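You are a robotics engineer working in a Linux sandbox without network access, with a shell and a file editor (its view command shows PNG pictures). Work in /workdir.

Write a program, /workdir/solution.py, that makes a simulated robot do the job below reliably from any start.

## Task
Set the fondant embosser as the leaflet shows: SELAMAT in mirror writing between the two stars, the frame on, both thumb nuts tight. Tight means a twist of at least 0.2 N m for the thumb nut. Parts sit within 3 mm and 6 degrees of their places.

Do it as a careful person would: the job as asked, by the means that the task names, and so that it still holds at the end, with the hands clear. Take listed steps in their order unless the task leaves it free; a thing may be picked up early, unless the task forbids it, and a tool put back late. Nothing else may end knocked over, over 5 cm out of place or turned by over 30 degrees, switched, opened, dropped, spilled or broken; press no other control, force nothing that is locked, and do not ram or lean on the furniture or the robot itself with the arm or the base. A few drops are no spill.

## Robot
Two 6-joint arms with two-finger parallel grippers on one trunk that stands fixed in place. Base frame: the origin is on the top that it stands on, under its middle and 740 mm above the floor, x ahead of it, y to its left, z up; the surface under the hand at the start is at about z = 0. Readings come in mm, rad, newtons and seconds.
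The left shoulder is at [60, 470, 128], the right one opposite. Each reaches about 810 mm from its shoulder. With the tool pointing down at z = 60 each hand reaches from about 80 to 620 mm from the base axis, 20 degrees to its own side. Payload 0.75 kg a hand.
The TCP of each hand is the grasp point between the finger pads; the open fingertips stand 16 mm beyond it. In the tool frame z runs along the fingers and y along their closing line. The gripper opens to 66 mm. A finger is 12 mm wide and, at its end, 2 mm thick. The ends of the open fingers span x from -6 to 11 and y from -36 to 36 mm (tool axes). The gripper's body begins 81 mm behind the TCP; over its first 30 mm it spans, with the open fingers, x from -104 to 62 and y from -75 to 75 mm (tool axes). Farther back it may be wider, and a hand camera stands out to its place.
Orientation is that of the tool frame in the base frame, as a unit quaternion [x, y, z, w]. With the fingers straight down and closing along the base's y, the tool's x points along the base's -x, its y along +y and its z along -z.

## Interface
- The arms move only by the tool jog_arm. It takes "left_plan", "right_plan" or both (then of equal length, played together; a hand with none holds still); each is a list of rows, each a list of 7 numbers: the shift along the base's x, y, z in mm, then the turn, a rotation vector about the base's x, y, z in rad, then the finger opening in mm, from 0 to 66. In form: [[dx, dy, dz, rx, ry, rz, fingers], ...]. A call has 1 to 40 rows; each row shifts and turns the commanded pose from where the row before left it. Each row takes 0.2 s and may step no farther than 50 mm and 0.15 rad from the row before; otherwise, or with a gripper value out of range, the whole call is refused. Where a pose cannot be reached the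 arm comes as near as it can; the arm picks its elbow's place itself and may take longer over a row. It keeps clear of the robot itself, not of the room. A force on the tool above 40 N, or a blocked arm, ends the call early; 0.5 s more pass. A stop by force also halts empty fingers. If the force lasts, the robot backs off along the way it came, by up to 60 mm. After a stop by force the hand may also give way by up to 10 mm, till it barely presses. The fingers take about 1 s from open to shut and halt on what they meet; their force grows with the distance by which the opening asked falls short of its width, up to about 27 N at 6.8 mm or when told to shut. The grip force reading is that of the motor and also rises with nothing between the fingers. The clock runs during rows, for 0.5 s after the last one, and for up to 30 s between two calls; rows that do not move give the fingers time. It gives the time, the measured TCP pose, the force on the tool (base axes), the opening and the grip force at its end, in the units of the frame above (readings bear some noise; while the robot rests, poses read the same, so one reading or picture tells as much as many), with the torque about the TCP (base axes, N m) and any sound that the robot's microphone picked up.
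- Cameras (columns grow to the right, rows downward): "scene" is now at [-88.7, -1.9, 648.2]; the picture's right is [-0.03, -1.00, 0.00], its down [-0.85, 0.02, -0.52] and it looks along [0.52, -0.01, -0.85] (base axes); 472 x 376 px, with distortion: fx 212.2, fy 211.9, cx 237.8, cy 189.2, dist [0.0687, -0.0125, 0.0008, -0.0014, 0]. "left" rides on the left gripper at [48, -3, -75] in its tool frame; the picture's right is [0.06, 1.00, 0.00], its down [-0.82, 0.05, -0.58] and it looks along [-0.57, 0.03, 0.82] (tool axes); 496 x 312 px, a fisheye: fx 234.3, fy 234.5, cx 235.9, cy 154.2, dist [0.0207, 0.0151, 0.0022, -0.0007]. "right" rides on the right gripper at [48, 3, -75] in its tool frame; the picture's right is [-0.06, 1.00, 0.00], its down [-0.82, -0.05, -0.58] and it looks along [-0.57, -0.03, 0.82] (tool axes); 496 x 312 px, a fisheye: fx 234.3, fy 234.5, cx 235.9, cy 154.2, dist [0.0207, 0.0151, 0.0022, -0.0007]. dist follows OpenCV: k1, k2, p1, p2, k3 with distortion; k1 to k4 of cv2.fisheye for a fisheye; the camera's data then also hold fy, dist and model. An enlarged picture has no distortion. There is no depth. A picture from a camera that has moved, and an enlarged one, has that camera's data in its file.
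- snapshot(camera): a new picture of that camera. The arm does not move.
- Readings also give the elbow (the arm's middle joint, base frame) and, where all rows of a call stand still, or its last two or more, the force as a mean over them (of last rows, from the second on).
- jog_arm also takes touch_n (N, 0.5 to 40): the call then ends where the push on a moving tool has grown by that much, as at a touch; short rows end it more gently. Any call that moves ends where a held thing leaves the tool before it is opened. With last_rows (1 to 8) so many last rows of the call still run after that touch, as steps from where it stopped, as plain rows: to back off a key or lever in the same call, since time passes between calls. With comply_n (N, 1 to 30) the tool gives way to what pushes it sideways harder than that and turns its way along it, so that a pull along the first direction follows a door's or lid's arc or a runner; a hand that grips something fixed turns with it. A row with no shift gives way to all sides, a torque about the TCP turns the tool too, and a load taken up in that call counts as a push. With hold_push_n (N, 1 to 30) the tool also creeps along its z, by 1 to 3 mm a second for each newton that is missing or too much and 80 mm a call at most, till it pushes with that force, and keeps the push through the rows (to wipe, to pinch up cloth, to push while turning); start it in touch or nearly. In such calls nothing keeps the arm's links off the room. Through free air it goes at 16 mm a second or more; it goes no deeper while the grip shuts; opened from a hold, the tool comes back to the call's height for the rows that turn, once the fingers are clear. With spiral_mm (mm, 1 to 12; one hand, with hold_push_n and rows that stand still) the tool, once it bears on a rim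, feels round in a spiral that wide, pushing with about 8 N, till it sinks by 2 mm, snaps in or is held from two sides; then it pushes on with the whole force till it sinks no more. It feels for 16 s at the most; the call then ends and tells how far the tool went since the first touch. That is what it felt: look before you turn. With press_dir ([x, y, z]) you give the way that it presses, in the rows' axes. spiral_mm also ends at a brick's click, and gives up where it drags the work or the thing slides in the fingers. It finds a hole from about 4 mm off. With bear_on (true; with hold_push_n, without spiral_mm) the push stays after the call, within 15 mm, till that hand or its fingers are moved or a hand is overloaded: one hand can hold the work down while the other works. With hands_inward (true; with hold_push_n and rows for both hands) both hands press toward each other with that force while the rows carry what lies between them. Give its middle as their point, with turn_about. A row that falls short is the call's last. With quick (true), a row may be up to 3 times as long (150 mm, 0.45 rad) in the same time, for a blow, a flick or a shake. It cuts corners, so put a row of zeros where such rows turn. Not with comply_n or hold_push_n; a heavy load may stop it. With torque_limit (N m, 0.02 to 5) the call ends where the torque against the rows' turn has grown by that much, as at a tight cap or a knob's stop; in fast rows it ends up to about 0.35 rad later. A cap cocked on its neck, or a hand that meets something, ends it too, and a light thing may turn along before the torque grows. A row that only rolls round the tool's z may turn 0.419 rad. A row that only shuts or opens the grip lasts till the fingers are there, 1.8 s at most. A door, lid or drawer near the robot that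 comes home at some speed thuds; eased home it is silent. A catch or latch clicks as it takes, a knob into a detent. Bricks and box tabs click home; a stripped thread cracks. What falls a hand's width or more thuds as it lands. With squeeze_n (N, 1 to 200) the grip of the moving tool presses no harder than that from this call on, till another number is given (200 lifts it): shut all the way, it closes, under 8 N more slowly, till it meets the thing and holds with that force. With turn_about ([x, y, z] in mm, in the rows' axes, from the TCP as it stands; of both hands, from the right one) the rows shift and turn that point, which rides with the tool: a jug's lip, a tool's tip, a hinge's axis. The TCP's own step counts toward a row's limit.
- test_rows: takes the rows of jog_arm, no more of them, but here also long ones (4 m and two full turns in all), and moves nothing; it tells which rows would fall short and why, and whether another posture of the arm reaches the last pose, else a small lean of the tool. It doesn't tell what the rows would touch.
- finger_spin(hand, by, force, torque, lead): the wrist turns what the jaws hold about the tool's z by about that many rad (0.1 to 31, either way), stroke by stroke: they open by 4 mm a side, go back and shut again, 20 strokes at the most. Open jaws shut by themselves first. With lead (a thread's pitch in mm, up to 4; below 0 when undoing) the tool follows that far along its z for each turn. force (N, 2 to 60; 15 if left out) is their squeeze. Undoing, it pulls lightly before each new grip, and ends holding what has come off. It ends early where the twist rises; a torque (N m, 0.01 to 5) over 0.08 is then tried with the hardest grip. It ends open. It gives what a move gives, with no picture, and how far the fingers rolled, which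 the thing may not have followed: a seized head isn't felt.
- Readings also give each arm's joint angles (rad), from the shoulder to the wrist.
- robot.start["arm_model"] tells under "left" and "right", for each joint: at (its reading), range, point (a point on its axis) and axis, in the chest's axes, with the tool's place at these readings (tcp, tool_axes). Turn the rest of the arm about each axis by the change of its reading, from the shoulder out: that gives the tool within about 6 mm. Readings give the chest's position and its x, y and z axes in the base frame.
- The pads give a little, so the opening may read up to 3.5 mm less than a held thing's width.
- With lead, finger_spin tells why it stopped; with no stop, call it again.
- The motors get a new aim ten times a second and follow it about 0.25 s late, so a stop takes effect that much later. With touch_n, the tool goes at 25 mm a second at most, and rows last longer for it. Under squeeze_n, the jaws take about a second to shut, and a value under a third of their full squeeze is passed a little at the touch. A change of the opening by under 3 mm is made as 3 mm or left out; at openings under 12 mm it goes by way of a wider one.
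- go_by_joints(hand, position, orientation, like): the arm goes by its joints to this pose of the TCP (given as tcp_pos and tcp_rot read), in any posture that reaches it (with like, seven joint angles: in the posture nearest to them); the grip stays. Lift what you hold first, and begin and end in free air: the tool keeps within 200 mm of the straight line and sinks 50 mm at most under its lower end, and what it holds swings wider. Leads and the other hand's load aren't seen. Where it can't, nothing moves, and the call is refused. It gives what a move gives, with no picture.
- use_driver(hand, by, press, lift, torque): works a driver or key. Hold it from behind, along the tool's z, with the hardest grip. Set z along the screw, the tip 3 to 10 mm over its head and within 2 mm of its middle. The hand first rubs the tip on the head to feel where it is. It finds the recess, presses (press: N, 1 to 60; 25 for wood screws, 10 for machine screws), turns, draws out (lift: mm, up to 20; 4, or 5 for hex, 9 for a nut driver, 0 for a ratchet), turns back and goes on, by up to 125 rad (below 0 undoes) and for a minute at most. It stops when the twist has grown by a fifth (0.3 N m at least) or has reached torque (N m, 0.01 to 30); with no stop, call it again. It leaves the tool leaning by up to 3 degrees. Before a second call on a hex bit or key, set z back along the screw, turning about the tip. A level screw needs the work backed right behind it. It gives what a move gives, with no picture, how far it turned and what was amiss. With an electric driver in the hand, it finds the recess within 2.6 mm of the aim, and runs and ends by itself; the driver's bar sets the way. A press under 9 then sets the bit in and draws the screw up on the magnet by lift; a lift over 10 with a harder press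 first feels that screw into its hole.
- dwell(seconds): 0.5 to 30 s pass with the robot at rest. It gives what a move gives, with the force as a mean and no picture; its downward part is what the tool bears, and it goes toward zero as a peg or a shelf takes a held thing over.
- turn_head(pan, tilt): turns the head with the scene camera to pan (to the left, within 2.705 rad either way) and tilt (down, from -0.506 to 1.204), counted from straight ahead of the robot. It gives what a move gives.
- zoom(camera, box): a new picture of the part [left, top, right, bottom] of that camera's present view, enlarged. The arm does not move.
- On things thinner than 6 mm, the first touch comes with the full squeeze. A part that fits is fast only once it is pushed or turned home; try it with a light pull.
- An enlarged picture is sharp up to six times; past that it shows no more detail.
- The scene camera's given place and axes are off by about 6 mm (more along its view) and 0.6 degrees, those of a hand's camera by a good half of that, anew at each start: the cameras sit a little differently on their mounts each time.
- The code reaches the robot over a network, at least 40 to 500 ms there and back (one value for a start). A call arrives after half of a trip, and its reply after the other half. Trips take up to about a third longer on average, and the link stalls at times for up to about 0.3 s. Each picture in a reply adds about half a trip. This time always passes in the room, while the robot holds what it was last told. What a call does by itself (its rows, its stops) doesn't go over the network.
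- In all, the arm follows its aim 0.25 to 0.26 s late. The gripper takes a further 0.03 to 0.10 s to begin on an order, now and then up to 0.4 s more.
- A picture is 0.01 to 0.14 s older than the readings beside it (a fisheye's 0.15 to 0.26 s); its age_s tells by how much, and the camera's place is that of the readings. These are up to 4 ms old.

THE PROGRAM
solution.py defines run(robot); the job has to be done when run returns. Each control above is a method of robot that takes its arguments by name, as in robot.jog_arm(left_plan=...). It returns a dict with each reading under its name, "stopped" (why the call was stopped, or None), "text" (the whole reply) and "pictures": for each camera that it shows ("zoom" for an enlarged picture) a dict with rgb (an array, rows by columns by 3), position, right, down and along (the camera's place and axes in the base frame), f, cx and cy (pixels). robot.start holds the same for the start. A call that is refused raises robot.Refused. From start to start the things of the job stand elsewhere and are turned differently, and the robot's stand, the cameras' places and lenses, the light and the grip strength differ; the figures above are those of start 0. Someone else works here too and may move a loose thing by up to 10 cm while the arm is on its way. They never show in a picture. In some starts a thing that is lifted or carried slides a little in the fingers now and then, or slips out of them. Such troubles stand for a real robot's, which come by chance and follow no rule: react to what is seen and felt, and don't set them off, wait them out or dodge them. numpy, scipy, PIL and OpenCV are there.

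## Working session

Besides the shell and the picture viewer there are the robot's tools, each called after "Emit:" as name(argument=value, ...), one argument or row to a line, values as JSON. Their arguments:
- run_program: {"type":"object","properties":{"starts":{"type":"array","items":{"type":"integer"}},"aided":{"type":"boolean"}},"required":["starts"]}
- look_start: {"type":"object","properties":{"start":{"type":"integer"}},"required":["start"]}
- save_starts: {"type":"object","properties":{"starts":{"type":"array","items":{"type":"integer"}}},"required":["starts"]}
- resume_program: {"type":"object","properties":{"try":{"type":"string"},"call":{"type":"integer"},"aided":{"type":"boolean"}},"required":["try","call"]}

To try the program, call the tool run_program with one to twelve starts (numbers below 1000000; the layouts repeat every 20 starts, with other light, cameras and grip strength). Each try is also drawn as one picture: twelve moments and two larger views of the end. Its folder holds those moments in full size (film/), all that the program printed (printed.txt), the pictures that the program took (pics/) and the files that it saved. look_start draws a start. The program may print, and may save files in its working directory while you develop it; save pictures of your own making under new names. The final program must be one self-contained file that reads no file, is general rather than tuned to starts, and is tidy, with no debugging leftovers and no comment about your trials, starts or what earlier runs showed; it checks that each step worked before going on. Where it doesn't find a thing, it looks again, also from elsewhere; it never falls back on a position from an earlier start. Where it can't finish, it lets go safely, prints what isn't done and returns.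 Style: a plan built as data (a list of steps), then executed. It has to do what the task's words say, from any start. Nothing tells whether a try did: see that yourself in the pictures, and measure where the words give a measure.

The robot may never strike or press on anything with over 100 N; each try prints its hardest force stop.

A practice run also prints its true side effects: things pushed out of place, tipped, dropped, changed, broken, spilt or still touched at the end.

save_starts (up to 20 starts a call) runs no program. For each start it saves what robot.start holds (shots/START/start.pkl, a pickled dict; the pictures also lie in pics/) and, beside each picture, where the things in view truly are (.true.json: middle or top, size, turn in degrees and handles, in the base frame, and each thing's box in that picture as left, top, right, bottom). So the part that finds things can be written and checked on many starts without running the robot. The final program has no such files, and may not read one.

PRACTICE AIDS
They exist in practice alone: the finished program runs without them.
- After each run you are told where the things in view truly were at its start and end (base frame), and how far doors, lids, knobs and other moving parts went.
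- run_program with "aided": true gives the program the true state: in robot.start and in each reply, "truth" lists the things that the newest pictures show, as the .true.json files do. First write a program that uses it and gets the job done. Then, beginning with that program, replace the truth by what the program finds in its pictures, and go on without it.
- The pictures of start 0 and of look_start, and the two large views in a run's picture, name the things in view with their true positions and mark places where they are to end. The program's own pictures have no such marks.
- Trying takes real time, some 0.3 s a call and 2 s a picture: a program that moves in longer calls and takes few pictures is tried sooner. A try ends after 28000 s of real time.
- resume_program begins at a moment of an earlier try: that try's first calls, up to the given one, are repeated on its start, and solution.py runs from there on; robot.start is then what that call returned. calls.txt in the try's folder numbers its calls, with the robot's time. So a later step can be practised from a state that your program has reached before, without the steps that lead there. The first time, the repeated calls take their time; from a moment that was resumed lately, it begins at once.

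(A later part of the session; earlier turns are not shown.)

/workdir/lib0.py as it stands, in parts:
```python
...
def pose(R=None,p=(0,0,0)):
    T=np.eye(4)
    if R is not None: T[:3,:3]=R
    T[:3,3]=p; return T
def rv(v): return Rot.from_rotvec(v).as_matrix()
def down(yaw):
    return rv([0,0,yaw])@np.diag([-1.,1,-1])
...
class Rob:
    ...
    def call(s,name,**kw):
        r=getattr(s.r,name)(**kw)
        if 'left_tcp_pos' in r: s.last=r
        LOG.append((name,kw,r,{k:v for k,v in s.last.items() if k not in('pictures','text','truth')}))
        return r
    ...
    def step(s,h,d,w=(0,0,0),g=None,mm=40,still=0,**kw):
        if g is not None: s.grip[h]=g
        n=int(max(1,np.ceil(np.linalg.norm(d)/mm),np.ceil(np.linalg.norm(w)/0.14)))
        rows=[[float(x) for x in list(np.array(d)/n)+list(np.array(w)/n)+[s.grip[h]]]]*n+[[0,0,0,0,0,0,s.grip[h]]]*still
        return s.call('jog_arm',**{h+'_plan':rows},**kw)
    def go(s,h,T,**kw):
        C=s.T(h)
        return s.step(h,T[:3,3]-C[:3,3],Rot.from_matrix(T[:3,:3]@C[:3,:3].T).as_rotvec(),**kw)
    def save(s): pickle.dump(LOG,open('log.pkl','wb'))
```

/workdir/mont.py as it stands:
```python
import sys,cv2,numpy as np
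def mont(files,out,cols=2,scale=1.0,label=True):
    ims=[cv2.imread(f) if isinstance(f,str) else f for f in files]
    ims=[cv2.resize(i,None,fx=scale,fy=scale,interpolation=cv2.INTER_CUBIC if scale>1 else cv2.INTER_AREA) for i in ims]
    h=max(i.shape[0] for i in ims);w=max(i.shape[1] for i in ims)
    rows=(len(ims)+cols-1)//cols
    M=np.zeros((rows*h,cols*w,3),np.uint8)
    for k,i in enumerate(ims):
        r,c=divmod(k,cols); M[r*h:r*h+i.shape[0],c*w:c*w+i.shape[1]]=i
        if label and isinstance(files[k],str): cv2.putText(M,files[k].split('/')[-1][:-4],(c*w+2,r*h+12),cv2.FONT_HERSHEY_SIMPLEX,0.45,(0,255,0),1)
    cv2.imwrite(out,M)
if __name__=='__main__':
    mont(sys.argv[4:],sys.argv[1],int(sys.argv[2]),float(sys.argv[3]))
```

View /workdir/tmp/a.png

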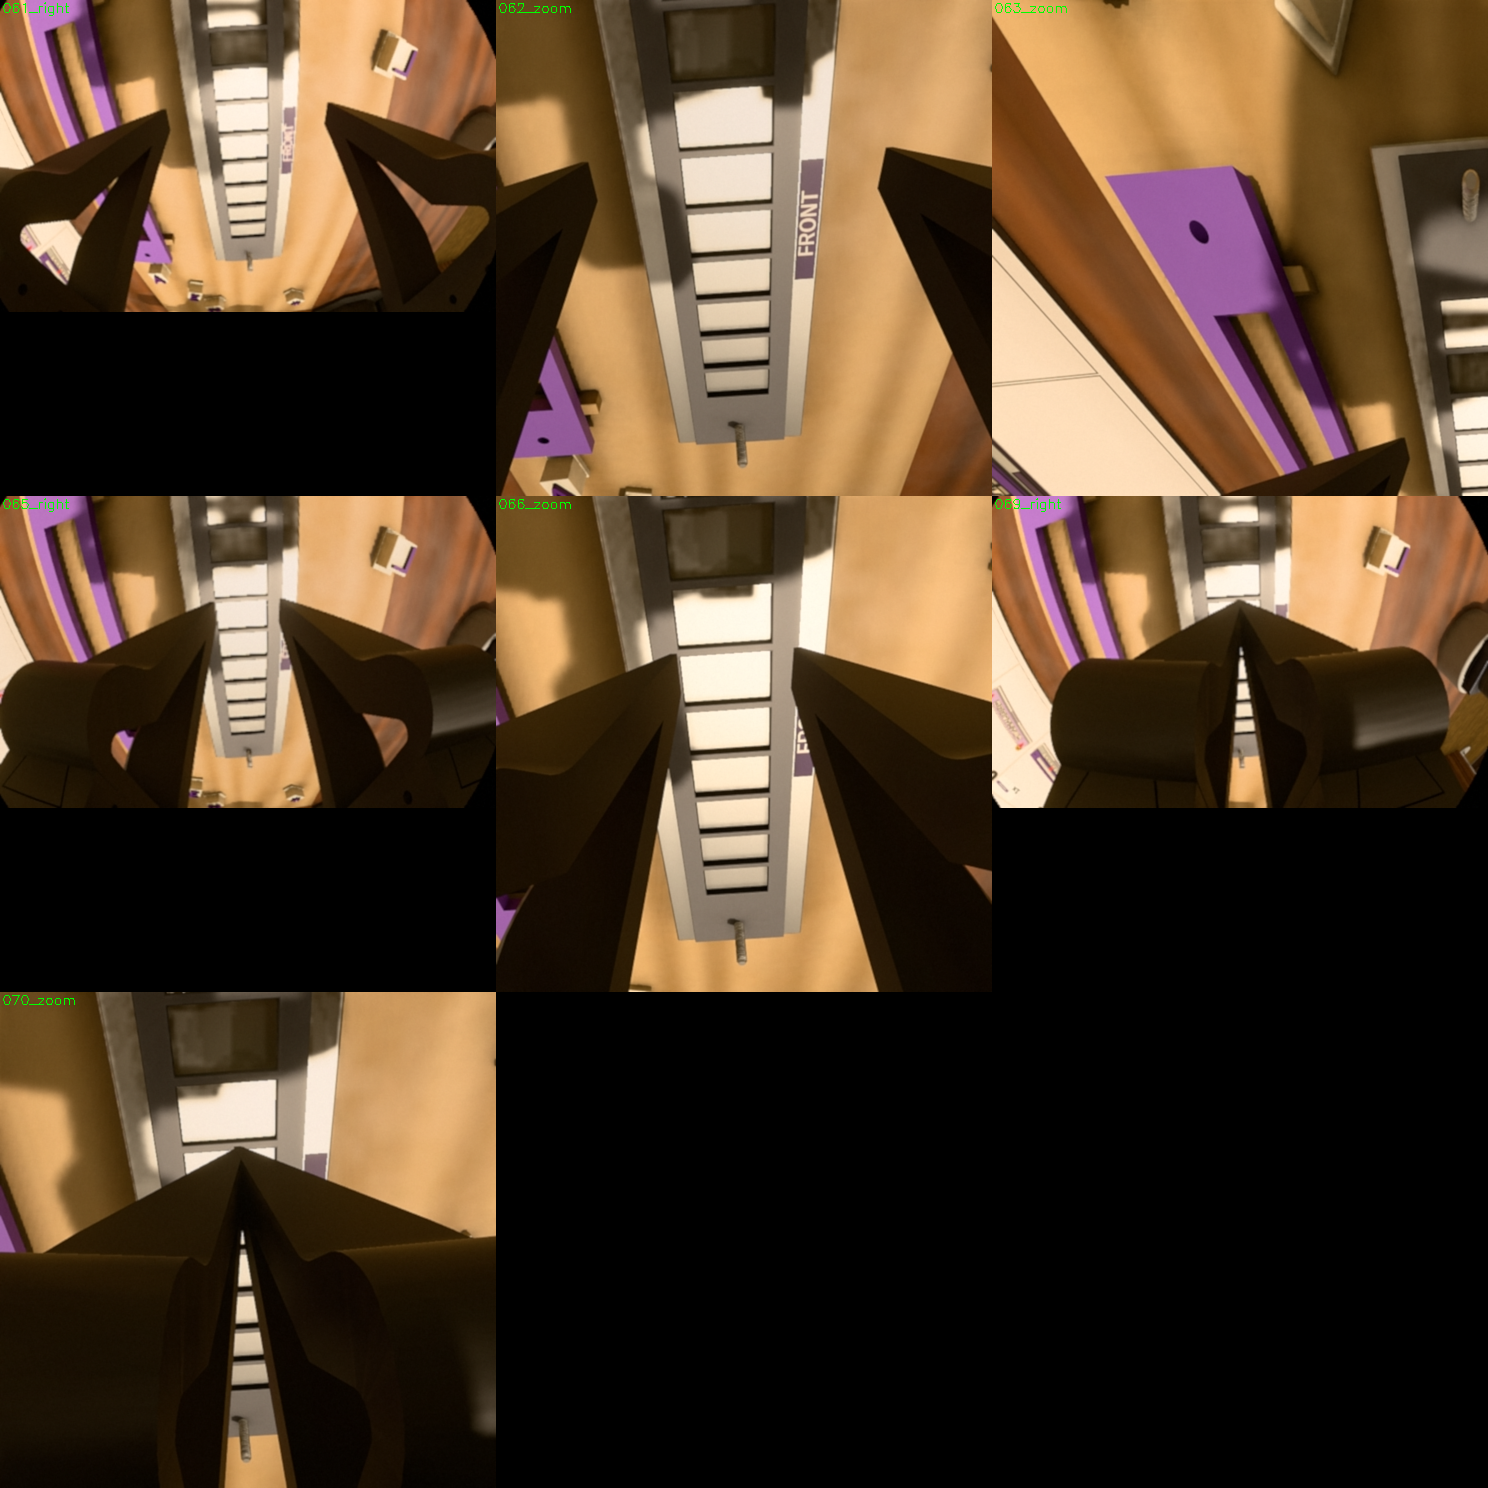

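```bash
cd /workdir; cat >> lib0.py <<'EOF'
def pix(p,P):
    d=np.array(P,float)-p['position']
    z=d@p['along']; x=d@p['right']/z; y=d@p['down']/z
    r2=x*x+y*y; k=p['dist']
    if p['model']=='fisheye':
        r=np.sqrt(r2)+1e-9; t=np.arctan(r); s=t*(1+k[0]*t**2+k[1]*t**4+k[2]*t**6+k[3]*t**8)/r
    else: s=1+k[0]*r2+k[1]*r2*r2
    return p['f']*x*s+p['cx'], p['fy']*y*s+p['cy']
def box(u,v,half,asp=1.0): return [int(u-half*asp),int(v-half),int(u+half*asp),int(v+half)]
EOF
cat lib0.py > solution.py; cat >> solution.py <<'EOF'
def run(robot):
    R=Rob(robot)
    R.step('left',[0,200,50]); R.step('right',[0,-200,50])
    p=R.call('snapshot',camera='scene')['pictures']['scene']
    for P in ([305,60,25],[305,-130,25],[425,60,25],[425,-130,25],[425,-280,25],[390,220,30],[190,-50,30],[305,-35,25]):
        R.call('zoom',camera='scene',box=box(*pix(p,P),28,472/376))
    def look(h,P,yaw,tilt=(0,0,0),z=1):
        R.go(h,pose(rv(tilt)@down(np.radians(yaw)),P),still=2)
        R.call('zoom',camera=h,box=[106,20,366,200])
        if z>1: R.call('zoom',camera=h,box=[186,70,286,170])
    h='right'
    look(h,[305,-150,100],90); look(h,[305,-150,70],90,z=2); look(h,[305,-100,60],90,z=2); look(h,[305,-35,60],90); look(h,[305,40,60],90); look(h,[305,40,120],90)
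    look(h,[305,-35,120],45); look(h,[305,-35,100],0); look(h,[305,-140,80],0,z=2); look(h,[305,-100,80],-90); look(h,[305,0,80],-90);look(h,[305,-100,100],-90,(0.4,0,0))
    look(h,[305,-100,100],0,(0,-0.4,0)); look(h,[305,-100,100],90,(0.4,0,0)); look(h,[425,-150,80],90,z=2); look(h,[425,-245,70],0,z=2); look(h,[425,-245,55],0,(0,-0.7,0),z=2)
    look(h,[352,-236,100],0);look(h,[352,-236,65],-39,z=2); look(h,[352,-236,65],51,z=2); look(h,[368,-285,65],-92,z=2); look(h,[239,-301,100],0); look(h,[239,-301,65],96,z=2); look(h,[239,-301,55],96,z=2)
    look(h,[188,-104,65],-16,z=2); look(h,[191,4,65],34,z=2)
    R.step(h,[0,0,100]); R.go(h,pose(down(0),[330,-330,250]))
    h='left'
    look(h,[305,80,100],90); look(h,[305,80,70],90,z=2); look(h,[305,30,60],90); look(h,[305,-35,60],90); look(h,[305,-35,120],45); look(h,[305,0,100],0); look(h,[305,70,80],-90);look(h,[305,0,80],-90)
    look(h,[305,0,100],-90,(-0.4,0,0)); look(h,[305,0,100],0,(0,-0.4,0)); look(h,[389,216,100],0); look(h,[389,216,65],-17,z=2); look(h,[366,272,65],-70,z=2); look(h,[230,268,65],48,z=2)
    R.save()
EOF
```

```text
(no output)
```

Emit:
run_program(
  starts=[0],
)

```text
start 0: the program ran to its end; ended at 117 s after 110 calls; force stops 0; side effects: none; picture: runs/006_start0/film.png
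truly, at the start (base frame, mm): star tile middle [230.0, 268.0, 26.0], turned 48.0 degrees; letter t tile middle [239.0, -301.0, 26.0], turned 96.0 degrees; letter a tile middle [428.0, 157.0, 26.0], turned -172.0 degrees; letter m tile middle [352.0, -236.0, 26.0], turned -39.0 degrees; letter a tile middle [191.0, 4.0, 26.0], turned 34.0 degrees; letter l tile middle [188.0, -104.0, 26.0], turned 164.0 degrees; letter e tile middle [389.0, 216.0, 26.0], turned -17.0 degrees; letter s tile middle [366.0, 272.0, 26.0], turned 110.0 degrees; star tile middle [368.0, -285.0, 26.0], turned -92.0 degrees; clamp frame middle [425.0, -35.0, 28.0], turned -90.0 degrees; thumb nut middle [425.0, -245.0, 24.0], turned 180.0 degrees; thumb nut middle [425.0, -310.0, 24.0], turned 180.0 degrees; embosser bed middle [305.0, -35.0, 34.0], turned -90.0 degrees; embosser work board middle [325.0, -35.0, 12.0], turned -90.0 degrees; fondant embosser leaflet middle [642.0, -19.0, 133.0], turned -89.0 degrees
truly, at the end (base frame, mm): star tile middle [230.0, 268.0, 26.0], turned 48.0 degrees; letter t tile middle [239.0, -301.0, 26.0], turned 96.0 degrees; letter a tile middle [428.0, 157.0, 26.0], turned -172.0 degrees; letter m tile middle [354.0, -236.0, 26.0], turned -41.0 degrees; letter a tile middle [191.0, 4.0, 26.0], turned 34.0 degrees; letter l tile middle [188.0, -104.0, 26.0], turned 164.0 degrees; letter e tile middle [389.0, 216.0, 26.0], turned -17.0 degrees; letter s tile middle [366.0, 272.0, 26.0], turned 110.0 degrees; star tile middle [368.0, -285.0, 26.0], turned -92.0 degrees; clamp frame middle [425.0, -35.0, 28.0], turned -90.0 degrees; thumb nut middle [425.0, -245.0, 24.0], turned 180.0 degrees; thumb nut middle [425.0, -310.0, 24.0], turned 180.0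 degrees; embosser bed middle [305.0, -35.0, 34.0], turned -90.0 degrees; embosser work board middle [325.0, -35.0, 12.0], turned -90.0 degrees
```

```bash
cd /workdir; ls runs/006_start0/pics/*zoom.png | wc -l; F=($(ls runs/006_start0/pics/*zoom.png)); python3 mont.py tmp/a.png 3 1.0 ${F[@]:8:9};  python3 mont.py tmp/b.png 3 1.0 ${F[@]:25:12}; python3 - <<'EOF'
import pickle,numpy as np
L=pickle.load(open('runs/006_start0/log.pkl','rb'))
from scipy.spatial.transform import Rotation as Rot
for n,kw,r,l in L:
    if n=='jog_arm':
        h=list(kw)[0][:-5]
        print(h[0],l[h+'_tcp_pos'],end='; ')
EOF
```

```text
65
l [310.7, 375.4, 310.8]; r [337.8, -321.7, 275.1]; r [297.5, -158.2, 106.1]; r [306.1, -145.0, 72.3]; r [302.2, -103.3, 58.8]; r [307.4, -35.2, 58.3]; r [306.4, 44.6, 57.1]; r [303.1, 39.4, 105.1]; r [305.5, -34.6, 119.8]; r [305.2, -36.3, 105.4]; r [305.3, -142.2, 83.8]; r [304.6, -100.6, 88.3]; r [305.0, -0.3, 78.4]; r [304.4, -98.4, 90.6]; r [305.7, -99.3, 107.3]; r [301.4, -101.7, 104.7]; r [428.9, -149.0, 78.5]; r [422.3, -242.0, 58.7]; r [426.6, -249.6, 57.8]; r [350.2, -234.6, 110.3]; r [354.1, -234.0, 68.6]; r [351.7, -235.5, 64.4]; r [366.5, -287.2, 53.6]; r [242.1, -302.6, 105.7]; r [239.5, -299.4, 73.7]; r [238.0, -302.6, 55.1]; r [186.6, -105.5, 58.9]; r [191.5, 2.9, 61.8]; r [191.7, 6.2, 139.6]; r [330.5, -326.3, 266.5]; l [294.6, 89.0, 100.0]; l [305.5, 73.7, 72.2]; l [308.4, 34.2, 54.7]; l [308.3, -34.7, 58.6]; l [304.0, -37.5, 118.4]; l [301.7, -0.8, 85.3]; l [304.7, 69.6, 86.4]; l [306.8, -0.5, 91.0]; l [303.6, -0.1, 84.9]; l [307.8, 2.3, 115.6]; l [389.8, 215.3, 91.0]; l [387.7, 214.6, 75.4]; l [363.8, 272.9, 60.8]; l [231.9, 267.1, 70.1]; 
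```

View /workdir/tmp/a.png

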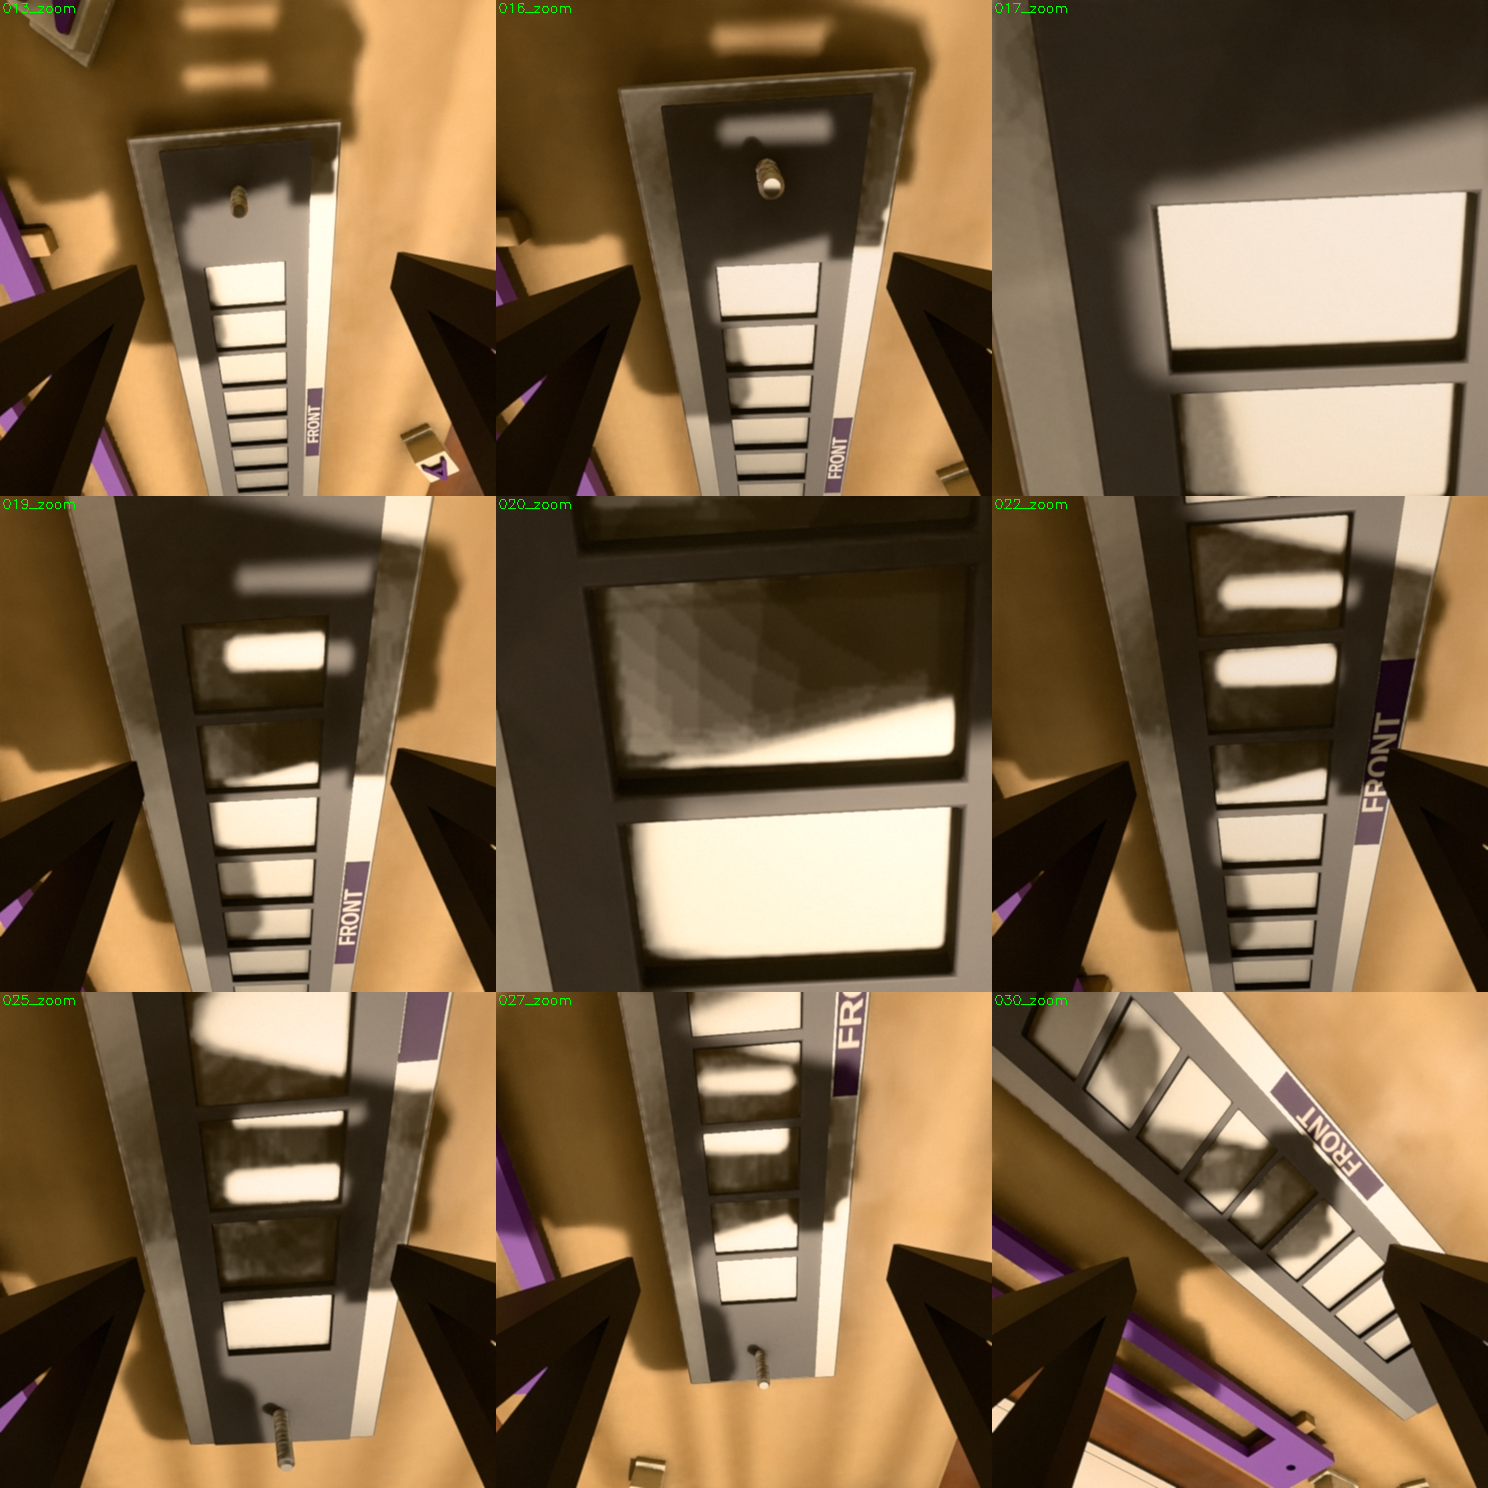

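View /workdir/tmp/b.png

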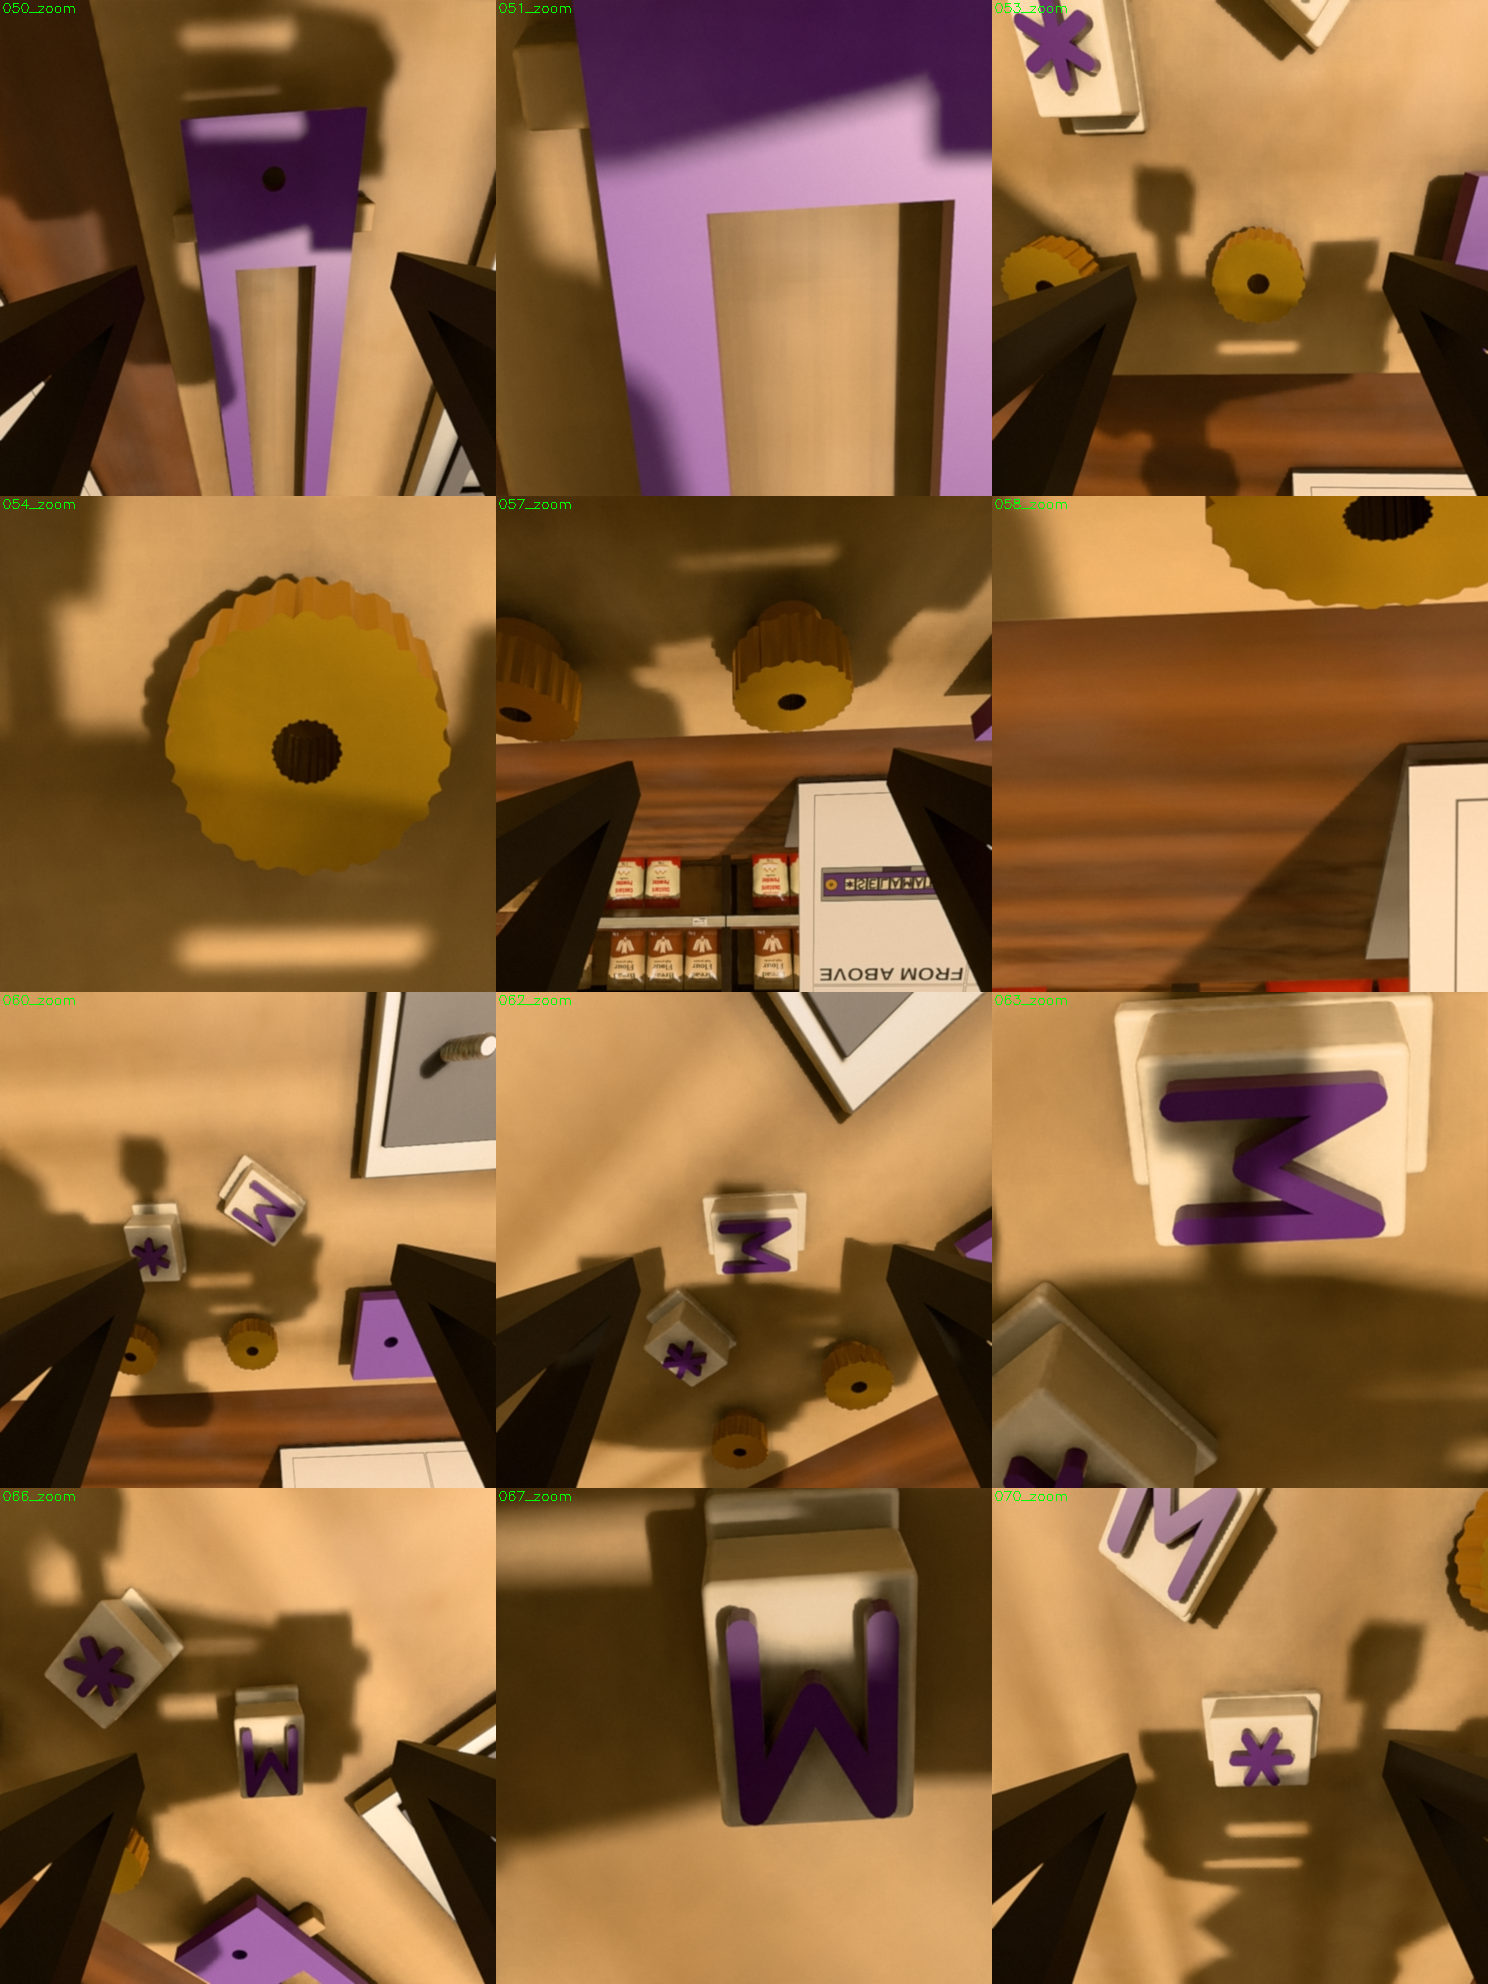

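```bash
cd /workdir; ls -l --time-style=full-iso runs/006_start0/ | cut -c25-; cat > kin.py <<'EOF'
import numpy as np, pickle
from scipy.spatial.transform import Rotation as Rot
from lib0 import pose, rv
J=[0,1,3,4,5,6]
class Kin:
    def __init__(s,start,h):
        m=start['arm_model'][h]
        s.at=np.array(m['at'])[J]; s.pt=np.array(m['point'])[J]+start['chest position']; s.ax=np.array(m['axis'])[J]
        s.ax/=np.linalg.norm(s.ax,axis=1)[:,None]
        s.T0=pose(Rot.from_matrix(np.array(m['tool_axes']).T).as_matrix(),np.array(m['tcp'])+start['chest position'])
    def fk(s,q,jac=False):
        T=np.eye(4); A=[];P=[]
        for i in range(6):
            A.append(T[:3,:3]@s.ax[i]); P.append(T[:3,:3]@s.pt[i]+T[:3,3])
            R=rv(s.ax[i]*(q[i]-s.at[i])); T=T@pose(R,s.pt[i]-R@s.pt[i])
        T=T@s.T0
        if jac:
            A=np.array(A);P=np.array(P); return T,np.vstack([np.cross(A,T[:3,3]-P).T,A.T])
        return T
    def ik(s,T,q):
        q=np.array(q,float)
        for _ in range(30):
            C,Jm=s.fk(q,True); e=np.r_[T[:3,3]-C[:3,3],Rot.from_matrix(T[:3,:3]@C[:3,:3].T).as_rotvec()]
            d=np.linalg.solve(Jm,e); q+=d*min(1,0.3/np.abs(d).max())
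            if np.abs(d).max()<1e-6: break
        return q
def Tread(l,h): return pose(Rot.from_quat(l[h+'_tcp_rot']).as_matrix(),l[h+'_tcp_pos'])
EOF
python3 - <<'EOF'
from kin import *
np.set_printoptions(precision=1,suppress=True,linewidth=170)
st=pickle.load(open('/workdir/shots/0/start.pkl','rb'))
L=pickle.load(open('/workdir/runs/006_start0/log.pkl','rb'))
for h in ('right','left'):
    K=Kin(st,h); C=Tread(st,h); qp=np.array(st[h+'_joint angles'])[J]; Tp=C.copy()
    for n,kw,r,l in L:
        if n=='jog_arm' and h+'_plan' in kw:
            C2=Tp.copy()
            for row in kw[h+'_plan']:
                C=pose(rv(row[3:6])@C[:3,:3],C[:3,3]+row[:3]); C2=pose(rv(row[3:6])@C2[:3,:3],C2[:3,3]+row[:3])
            q=np.array(l[h+'_joint angles'])[J]; T=Tread(l,h); F=K.fk(q)
            qr=K.ik(T,q)
            print(h[0],'fkerr',F[:3,3]-T[:3,3],'read-cmd mrad',(qr-K.ik(C,q))*1e3,'moved',np.sign(q-qp).astype(int),'pos',T[:3,3]-C[:3,3]); qp=q; Tp=T
EOF
```

```text
     1790 1970-01-01 00:00:00.000000000 +0000 calls.txt
     4096 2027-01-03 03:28:05.631879535 +0000 film
  1472639 1970-01-01 00:00:00.000000000 +0000 film.png
 47021496 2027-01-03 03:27:47.931878888 +0000 log.pkl
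     4096 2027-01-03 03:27:47.882584217 +0000 pics
        0 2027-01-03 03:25:16.106432183 +0000 printed.txt
     3538 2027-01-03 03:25:15.829314840 +0000 solution.py
r fkerr [-0.2  0.1 -0.6] read-cmd mrad [ -7.9  20.3 -13.4   6.3  -3.5  -8.9] moved [-1 -1  1  0  1 -1] pos [ 5.7  1.7 -2.4]
r fkerr [0.3 0.5 0. ] read-cmd mrad [-18.  -13.6   6.1  24.4  23.8 -17.3] moved [ 1  1  1  1 -1 -1] pos [-1.8 -6.5  3.7]
r fkerr [-0.2  0.2 -0.3] read-cmd mrad [-12.5  -8.9  -9.1  27.   25.6 -24. ] moved [ 1  1  1 -1 -1  1] pos [-0.7 -1.5  6. ]
r fkerr [-0.   0.3  0.2] read-cmd mrad [ -9.  -23.   19.5  23.9   5.9 -15.4] moved [ 1  1 -1 -1  1  1] pos [-3.5 -4.8  4.8]
r fkerr [ 0.5 -0.4 -0.2] read-cmd mrad [-11.2 -16.8  18.4  21.7   3.7 -20.8] moved [ 1  1 -1  1  1  1] pos [-1.1 -5.   3.1]
r fkerr [-0.4  0.2 -1. ] read-cmd mrad [ -8.9  19.5 -38.   23.4  34.4  -7.7] moved [ 1  1 -1  1  1  1] pos [ 0.3 -0.4  0.2]
r fkerr [-0.7  0.5 -0.6] read-cmd mrad [ -6.6  42.9 -32.2  23.9  30.7  -4.2] moved [ 1 -1 -1  0  1 -1] pos [ -1.6  -1.  -14.7]
r fkerr [-0.   0.4 -0. ] read-cmd mrad [ -4.6  26.9   4.4  15.1  -0.1 -15.9] moved [-1 -1  1 -1 -1  1] pos [ -1.1  -0.6 -14.9]
r fkerr [ 0.5  0.1 -0.1] read-cmd mrad [ 1.  12.3 11.3 -3.1 -4.5 -0.9] moved [ 0 -1  1 -1 -1  1] pos [-0.9 -1.9 -9.5]
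r fkerr [ 0.1  0.2 -0.4] read-cmd mrad [-3.1  5.4 12.5 -3.8 -2.7 -6.9] moved [-1 -1  1  1 -1 -1] pos [-0.6 -4.1 -5.7]
r fkerr [-0.2  0.3  0.3] read-cmd mrad [  5.1  -5.5  -0.2 -20.9  24.1   6.5] moved [ 1  1 -1 -1  1  1] pos [-1.  -4.7  2.6]
r fkerr [-0.7  0.3  0.4] read-cmd mrad [  6.8  -0.9  -2.  -25.8  27.1  11.3] moved [ 1  1 -1  1  1  1] pos [-1. -5.  1.]
r fkerr [ 0.1 -0.2  0.3] read-cmd mrad [  9.2  20.1 -12.2 -46.3  27.8  42.2] moved [-1 -1  1  1 -1 -1] pos [-1.6 -3.4 -8.4]
r fkerr [-0.2  0.1  0. ] read-cmd mrad [ 0.4 -4.1 10.  -3.1  0.3  1.3] moved [ 1  1 -1 -1  1 -1] pos [-0.9 -2.7 -1.1]
r fkerr [ 0.5 -0.  -0.2] read-cmd mrad [ -8.6 -16.3  11.3  23.8  22.  -20.2] moved [-1 -1  1  1 -1 -1] pos [-4.5 -4.4  3.6]
r fkerr [-0.  -0.3 -0.8] read-cmd mrad [-13.4  -3.2  -2.1  23.1  17.1 -20.9] moved [-1  1 -1 -1  1  1] pos [-0.6 -3.4  2.1]
r fkerr [ 0.1 -0.4 -0.3] read-cmd mrad [ 1.6 18.9  4.1  4.   2.2 -2.8] moved [-1 -1  1 -1 -1  1] pos [-3.3 -0.4 -9.2]
r fkerr [-0.  -0.3 -0.2] read-cmd mrad [-7.4  6.3 12.2 -2.4 -4.8 -6.7] moved [ 1 -1  1 -1 -1  1] pos [-1.7 -5.  -6.4]
r fkerr [-0.1  0.2 -0.4] read-cmd mrad [ -1.3 -28.4  24.1  -0.5  -9.8  -6.5] moved [-1 -1 -1  1  1 -1] pos [-3.5 -3.6  3.9]
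r fkerr [ 0.2  0.1 -0.1] read-cmd mrad [  5.  -26.4   9.5 -13.1   2.3   6.1] moved [-1  1  1 -1 -1  1] pos [-1.4 -1.6  7.5]
r fkerr [ 0.  -0.4 -0.3] read-cmd mrad [ -7.9 -20.4   2.9  18.3  11.7 -14.7] moved [-1  1  1  1 -1 -1] pos [-1.7 -1.1  6.9]
r fkerr [-0.1  0.4  0.1] read-cmd mrad [  7.8  12.8  -0.1 -23.4  17.7   9.9] moved [-1 -1  1 -1 -1  1] pos [-3.2 -3.3 -4.5]
r fkerr [-0.1 -0.1 -0.1] read-cmd mrad [-11.9 -12.6   7.3  -3.7   6.5  -3.9] moved [ 1 -1  1  1  1 -1] pos [-0.1 -4.9  1.2]
r fkerr [-0.1  0.1 -0.1] read-cmd mrad [-29.2 -25.9 -13.6  27.   42.8 -40.1] moved [ 1  1  1 -1 -1 -1] pos [ 0.4 -3.3  9.9]
r fkerr [ 0.5  0.2 -0. ] read-cmd mrad [-34.6 -35.4  -5.7  34.8  43.3 -53. ] moved [ 1  1  1 -1 -1  1] pos [-0.6 -4.9 10. ]
r fkerr [-0.2  0.1  0. ] read-cmd mrad [  8.4 -27.5  26.3 -20.   -2.5  15. ] moved [ 1  1 -1 -1  1  1] pos [-2.  -6.4  3.9]
r fkerr [ 0.2 -0.4 -0.4] read-cmd mrad [ -1.3 -33.5  55.5   0.5 -30.9   8.5] moved [ 1  1 -1  1  1 -1] pos [-1.5 -7.5  0.7]
r fkerr [-0.8  0.3 -0.2] read-cmd mrad [  1.1  10.9  54.1  -2.2 -32.7   2.7] moved [ 1 -1 -1 -1  1 -1] pos [ -1.3  -4.2 -21.5]
r fkerr [ 0.2 -0.   0.1] read-cmd mrad [ 0.8  5.3 11.2 -1.6 -0.8 -3.2] moved [-1 -1  1  0  1 -1] pos [-0.8 -0.5 -5. ]
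l fkerr [ 0.1  0.  -0. ] read-cmd mrad [ -5.6  18.2 -19.9  12.5   5.7  -4.3] moved [-1 -1  1  1  1 -1] pos [ 4.  -2.5  0.9]
l fkerr [-0.4  0.4  0.1] read-cmd mrad [ 11.9 -18.9  26.4 -19.6  15.5  13.4] moved [ 1  1 -1 -1 -1  1] pos [-6.6  7.7  1.2]
l fkerr [-0.5  0.1 -0.2] read-cmd mrad [ 19.4  -8.4   1.6 -25.2  22.   30.4] moved [-1  1 -1  1 -1 -1] pos [-6.1  1.4  3.4]
l fkerr [ 0.2  0.2 -0.3] read-cmd mrad [  8.2  -4.   13.5 -24.2  12.9  11.7] moved [ 1  1 -1  1  1  1] pos [-2.7  5.6 -1.9]
l fkerr [-0.4  0.  -0. ] read-cmd mrad [  2.4   3.    5.  -22.8  18.6   0.7] moved [ 1  1 -1  0  1  1] pos [ 0.6  5.9 -3.3]
l fkerr [0.1 0.1 0.5] read-cmd mrad [  3.3 -23.   60.2 -15.4 -29.1   3.2] moved [ 1  1 -1  1  1 -1] pos [-0.4  3.4 -4.9]
l fkerr [-0.3  0.  -0.5] read-cmd mrad [  4.5  22.8  25.3  -1.6 -12.2   9.5] moved [-1 -1  1 -1 -1 -1] pos [ -3.7   2.6 -19.6]
l fkerr [ 0.3  0.1 -0.7] read-cmd mrad [-1.9 26.8  2.7 15.8 12.   0.8] moved [-1 -1  1  1 -1 -1] pos [ -4.    2.2 -13.2]
l fkerr [0.1 0.5 0. ] read-cmd mrad [-5.2  2.6  2.3 20.   9.4 -9. ] moved [ 1  1 -1 -1  1  1] pos [-2.2  1.7 -2.2]
l fkerr [-0.  -0.6 -0. ] read-cmd mrad [ -1.1  35.6  -6.8  14.   22.1 -10.6] moved [-1 -1  1  1 -1 -1] pos [ -3.6   1.6 -17.3]
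l fkerr [-0.2  0.2 -0.6] read-cmd mrad [  0.8 -13.3  29.9  -7.  -13.9   0. ] moved [ 1  1 -1 -1  1  1] pos [-0.8  3.9 -1.7]
l fkerr [-0.5  0.  -0.3] read-cmd mrad [ -8.3  16.   14.3   5.1 -14.4  -9.6] moved [-1 -1  1  1 -1 -1] pos [  0.    3.2 -10.7]
l fkerr [-0.1  0.2 -0.4] read-cmd mrad [-5.9 -3.3  6.1 10.2  1.7 -4. ] moved [ 1  0  1 -1 -1 -1] pos [-1.3  1.8 -0.3]
l fkerr [-0.2  0.3 -0.6] read-cmd mrad [-10.9  13.8  -1.9  20.7  21.  -18.7] moved [-1 -1  1  1 -1 -1] pos [-3.5  2.7 -4.5]
l fkerr [-0.2 -0.1  0. ] read-cmd mrad [ 11.7  -1.8   0.1 -17.6  12.7  20.1] moved [ 1 -1  1 -1 -1  1] pos [-1.6  1.8  0.6]
```

```bash
cd /workdir; (cat lib0.py; grep -v '^from lib0' kin.py) > solution.py; cat >> solution.py <<'EOF'
def run(robot):
    R=Rob(robot); h='right'; K=Kin(robot.start,h)
    R.step('left',[0,200,50])
    C=R.T(h); out=[]
    def to(T,n=None,still=0):
        nonlocal C
        d=T[:3,3]-C[:3,3]; w=Rot.from_matrix(T[:3,:3]@C[:3,:3].T).as_rotvec()
        R.step(h,d,w,still=still); C=T.copy()
    T=pose(down(np.pi/2),[305,-80,100]); to(T)
    q=K.ik(T,np.array(R.last[h+'_joint angles'])[J])
    def rec(j): out.append((j,R.last['time'],q.copy(),K.ik(R.T(h),q),np.array(R.last[h+'_joint angles'])[J],R.last[h+'_contact_force']))
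    rec(-1)
    for j in range(6):
        for sg,n in ((1,12),(-1,24),(1,12)):
            for k in range(n):
                q[j]+=sg*(0.003 if j<3 else 0.005); to(K.fk(q)); rec(j)
    rng=np.random.default_rng(0); q0=q.copy()
    for k in range(60):
        q=q0+rng.uniform(-1,1,6)*0.04; to(K.fk(q)); rec(6)
    pickle.dump(out,open('out.pkl','wb'))
EOF
```

```text
(no output)
```

Emit:
run_program(
  starts=[0],
)

```text
start 0: the program ran to its end; ended at 300 s after 350 calls; force stops 0; side effects: none; picture: runs/007_start0/film.png
truly, at the start (base frame, mm): star tile middle [230.0, 268.0, 26.0], turned 48.0 degrees; letter t tile middle [239.0, -301.0, 26.0], turned 96.0 degrees; letter a tile middle [428.0, 157.0, 26.0], turned -172.0 degrees; letter m tile middle [352.0, -236.0, 26.0], turned -39.0 degrees; letter a tile middle [191.0, 4.0, 26.0], turned 34.0 degrees; letter l tile middle [188.0, -104.0, 26.0], turned 164.0 degrees; letter e tile middle [389.0, 216.0, 26.0], turned -17.0 degrees; letter s tile middle [366.0, 272.0, 26.0], turned 110.0 degrees; star tile middle [368.0, -285.0, 26.0], turned -92.0 degrees; clamp frame middle [425.0, -35.0, 28.0], turned -90.0 degrees; thumb nut middle [425.0, -245.0, 24.0], turned 180.0 degrees; thumb nut middle [425.0, -310.0, 24.0], turned 180.0 degrees; embosser bed middle [305.0, -35.0, 34.0], turned -90.0 degrees; embosser work board middle [325.0, -35.0, 12.0], turned -90.0 degrees; fondant embosser leaflet middle [642.0, -19.0, 133.0], turned -89.0 degrees
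truly, at the end (base frame, mm): star tile middle [230.0, 268.0, 26.0], turned 48.0 degrees; letter t tile middle [239.0, -301.0, 26.0], turned 96.0 degrees; letter a tile middle [428.0, 157.0, 26.0], turned -172.0 degrees; letter m tile middle [352.0, -236.0, 26.0], turned -39.0 degrees; letter a tile middle [191.0, 4.0, 26.0], turned 34.0 degrees; letter l tile middle [188.0, -104.0, 26.0], turned 164.0 degrees; letter e tile middle [389.0, 216.0, 26.0], turned -17.0 degrees; letter s tile middle [366.0, 272.0, 26.0], turned 110.0 degrees; star tile middle [368.0, -285.0, 26.0], turned -92.0 degrees; clamp frame middle [425.0, -35.0, 28.0], turned -90.0 degrees; thumb nut middle [425.0, -245.0, 24.0], turned 180.0 degrees; thumb nut middle [425.0, -310.0, 24.0], turned 180.0 degrees; embosser bed middle [305.0, -35.0, 34.0], turned -90.0 degrees; embosser work board middle [325.0, -35.0, 12.0], turned -90.0 degrees; fondant embosser leaflet middle [642.0, -19.0, 133.0], turned -89.0 degrees
```

```bash
cd /workdir; cat > plot.py <<'EOF'
import numpy as np,cv2
COL=[(0,0,255),(0,150,0),(255,0,0),(0,160,220),(200,0,200),(160,160,0),(0,0,0)]
def panel(series,w=600,h=170,title='',dots=False):
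    im=np.full((h,w,3),255,np.uint8)
    xs=np.concatenate([s[0] for s in series]); ys=np.concatenate([s[1] for s in series])
    x0,x1,y0,y1=xs.min(),xs.max()+1e-9,ys.min(),ys.max()+1e-9
    X=lambda x:(45+(np.array(x)-x0)/(x1-x0)*(w-50)); Y=lambda y:(h-14-(np.array(y)-y0)/(y1-y0)*(h-28))
    if y0<0<y1: cv2.line(im,(45,int(Y(0))),(w,int(Y(0))),(200,200,200))
    for k,(x,y) in enumerate(series):
        p=np.c_[X(x),Y(y)].astype(np.int32)
        if dots:
            for a in p: cv2.circle(im,tuple(map(int,a)),2,COL[k%7],-1)
        else: cv2.polylines(im,[p],False,COL[k%7],1,cv2.LINE_AA)
    for t,pt in ((f'{y1:.1f}',(0,18)),(f'{y0:.1f}',(0,h-14)),(f'{x0:.1f}',(45,h-2)),(f'{x1:.1f}',(w-50,h-2)),(title,(w//2-40,11))): cv2.putText(im,t,pt,cv2.FONT_HERSHEY_SIMPLEX,0.4,(0,0,0))
    return im
EOF
python3 - <<'EOF'
import pickle,numpy as np
from plot import *; from mont import mont
o=pickle.load(open('/workdir/runs/007_start0/out.pkl','rb'))
qc=np.array([x[2] for x in o]); qr=np.array([x[3] for x in o]); qj=np.array([x[4] for x in o])
n=np.arange(len(o))
mont([panel([(n,(qc[:,j]-qc[0,j])*1e3),(n,(qr[:,j]-qc[0,j])*1e3),(n,(qr[:,j]-qc[:,j])*1e3)],1400,170,f'J{j}') for j in range(6)],'/workdir/tmp/a.png',1)
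EOF
```

```text
(no output)
```

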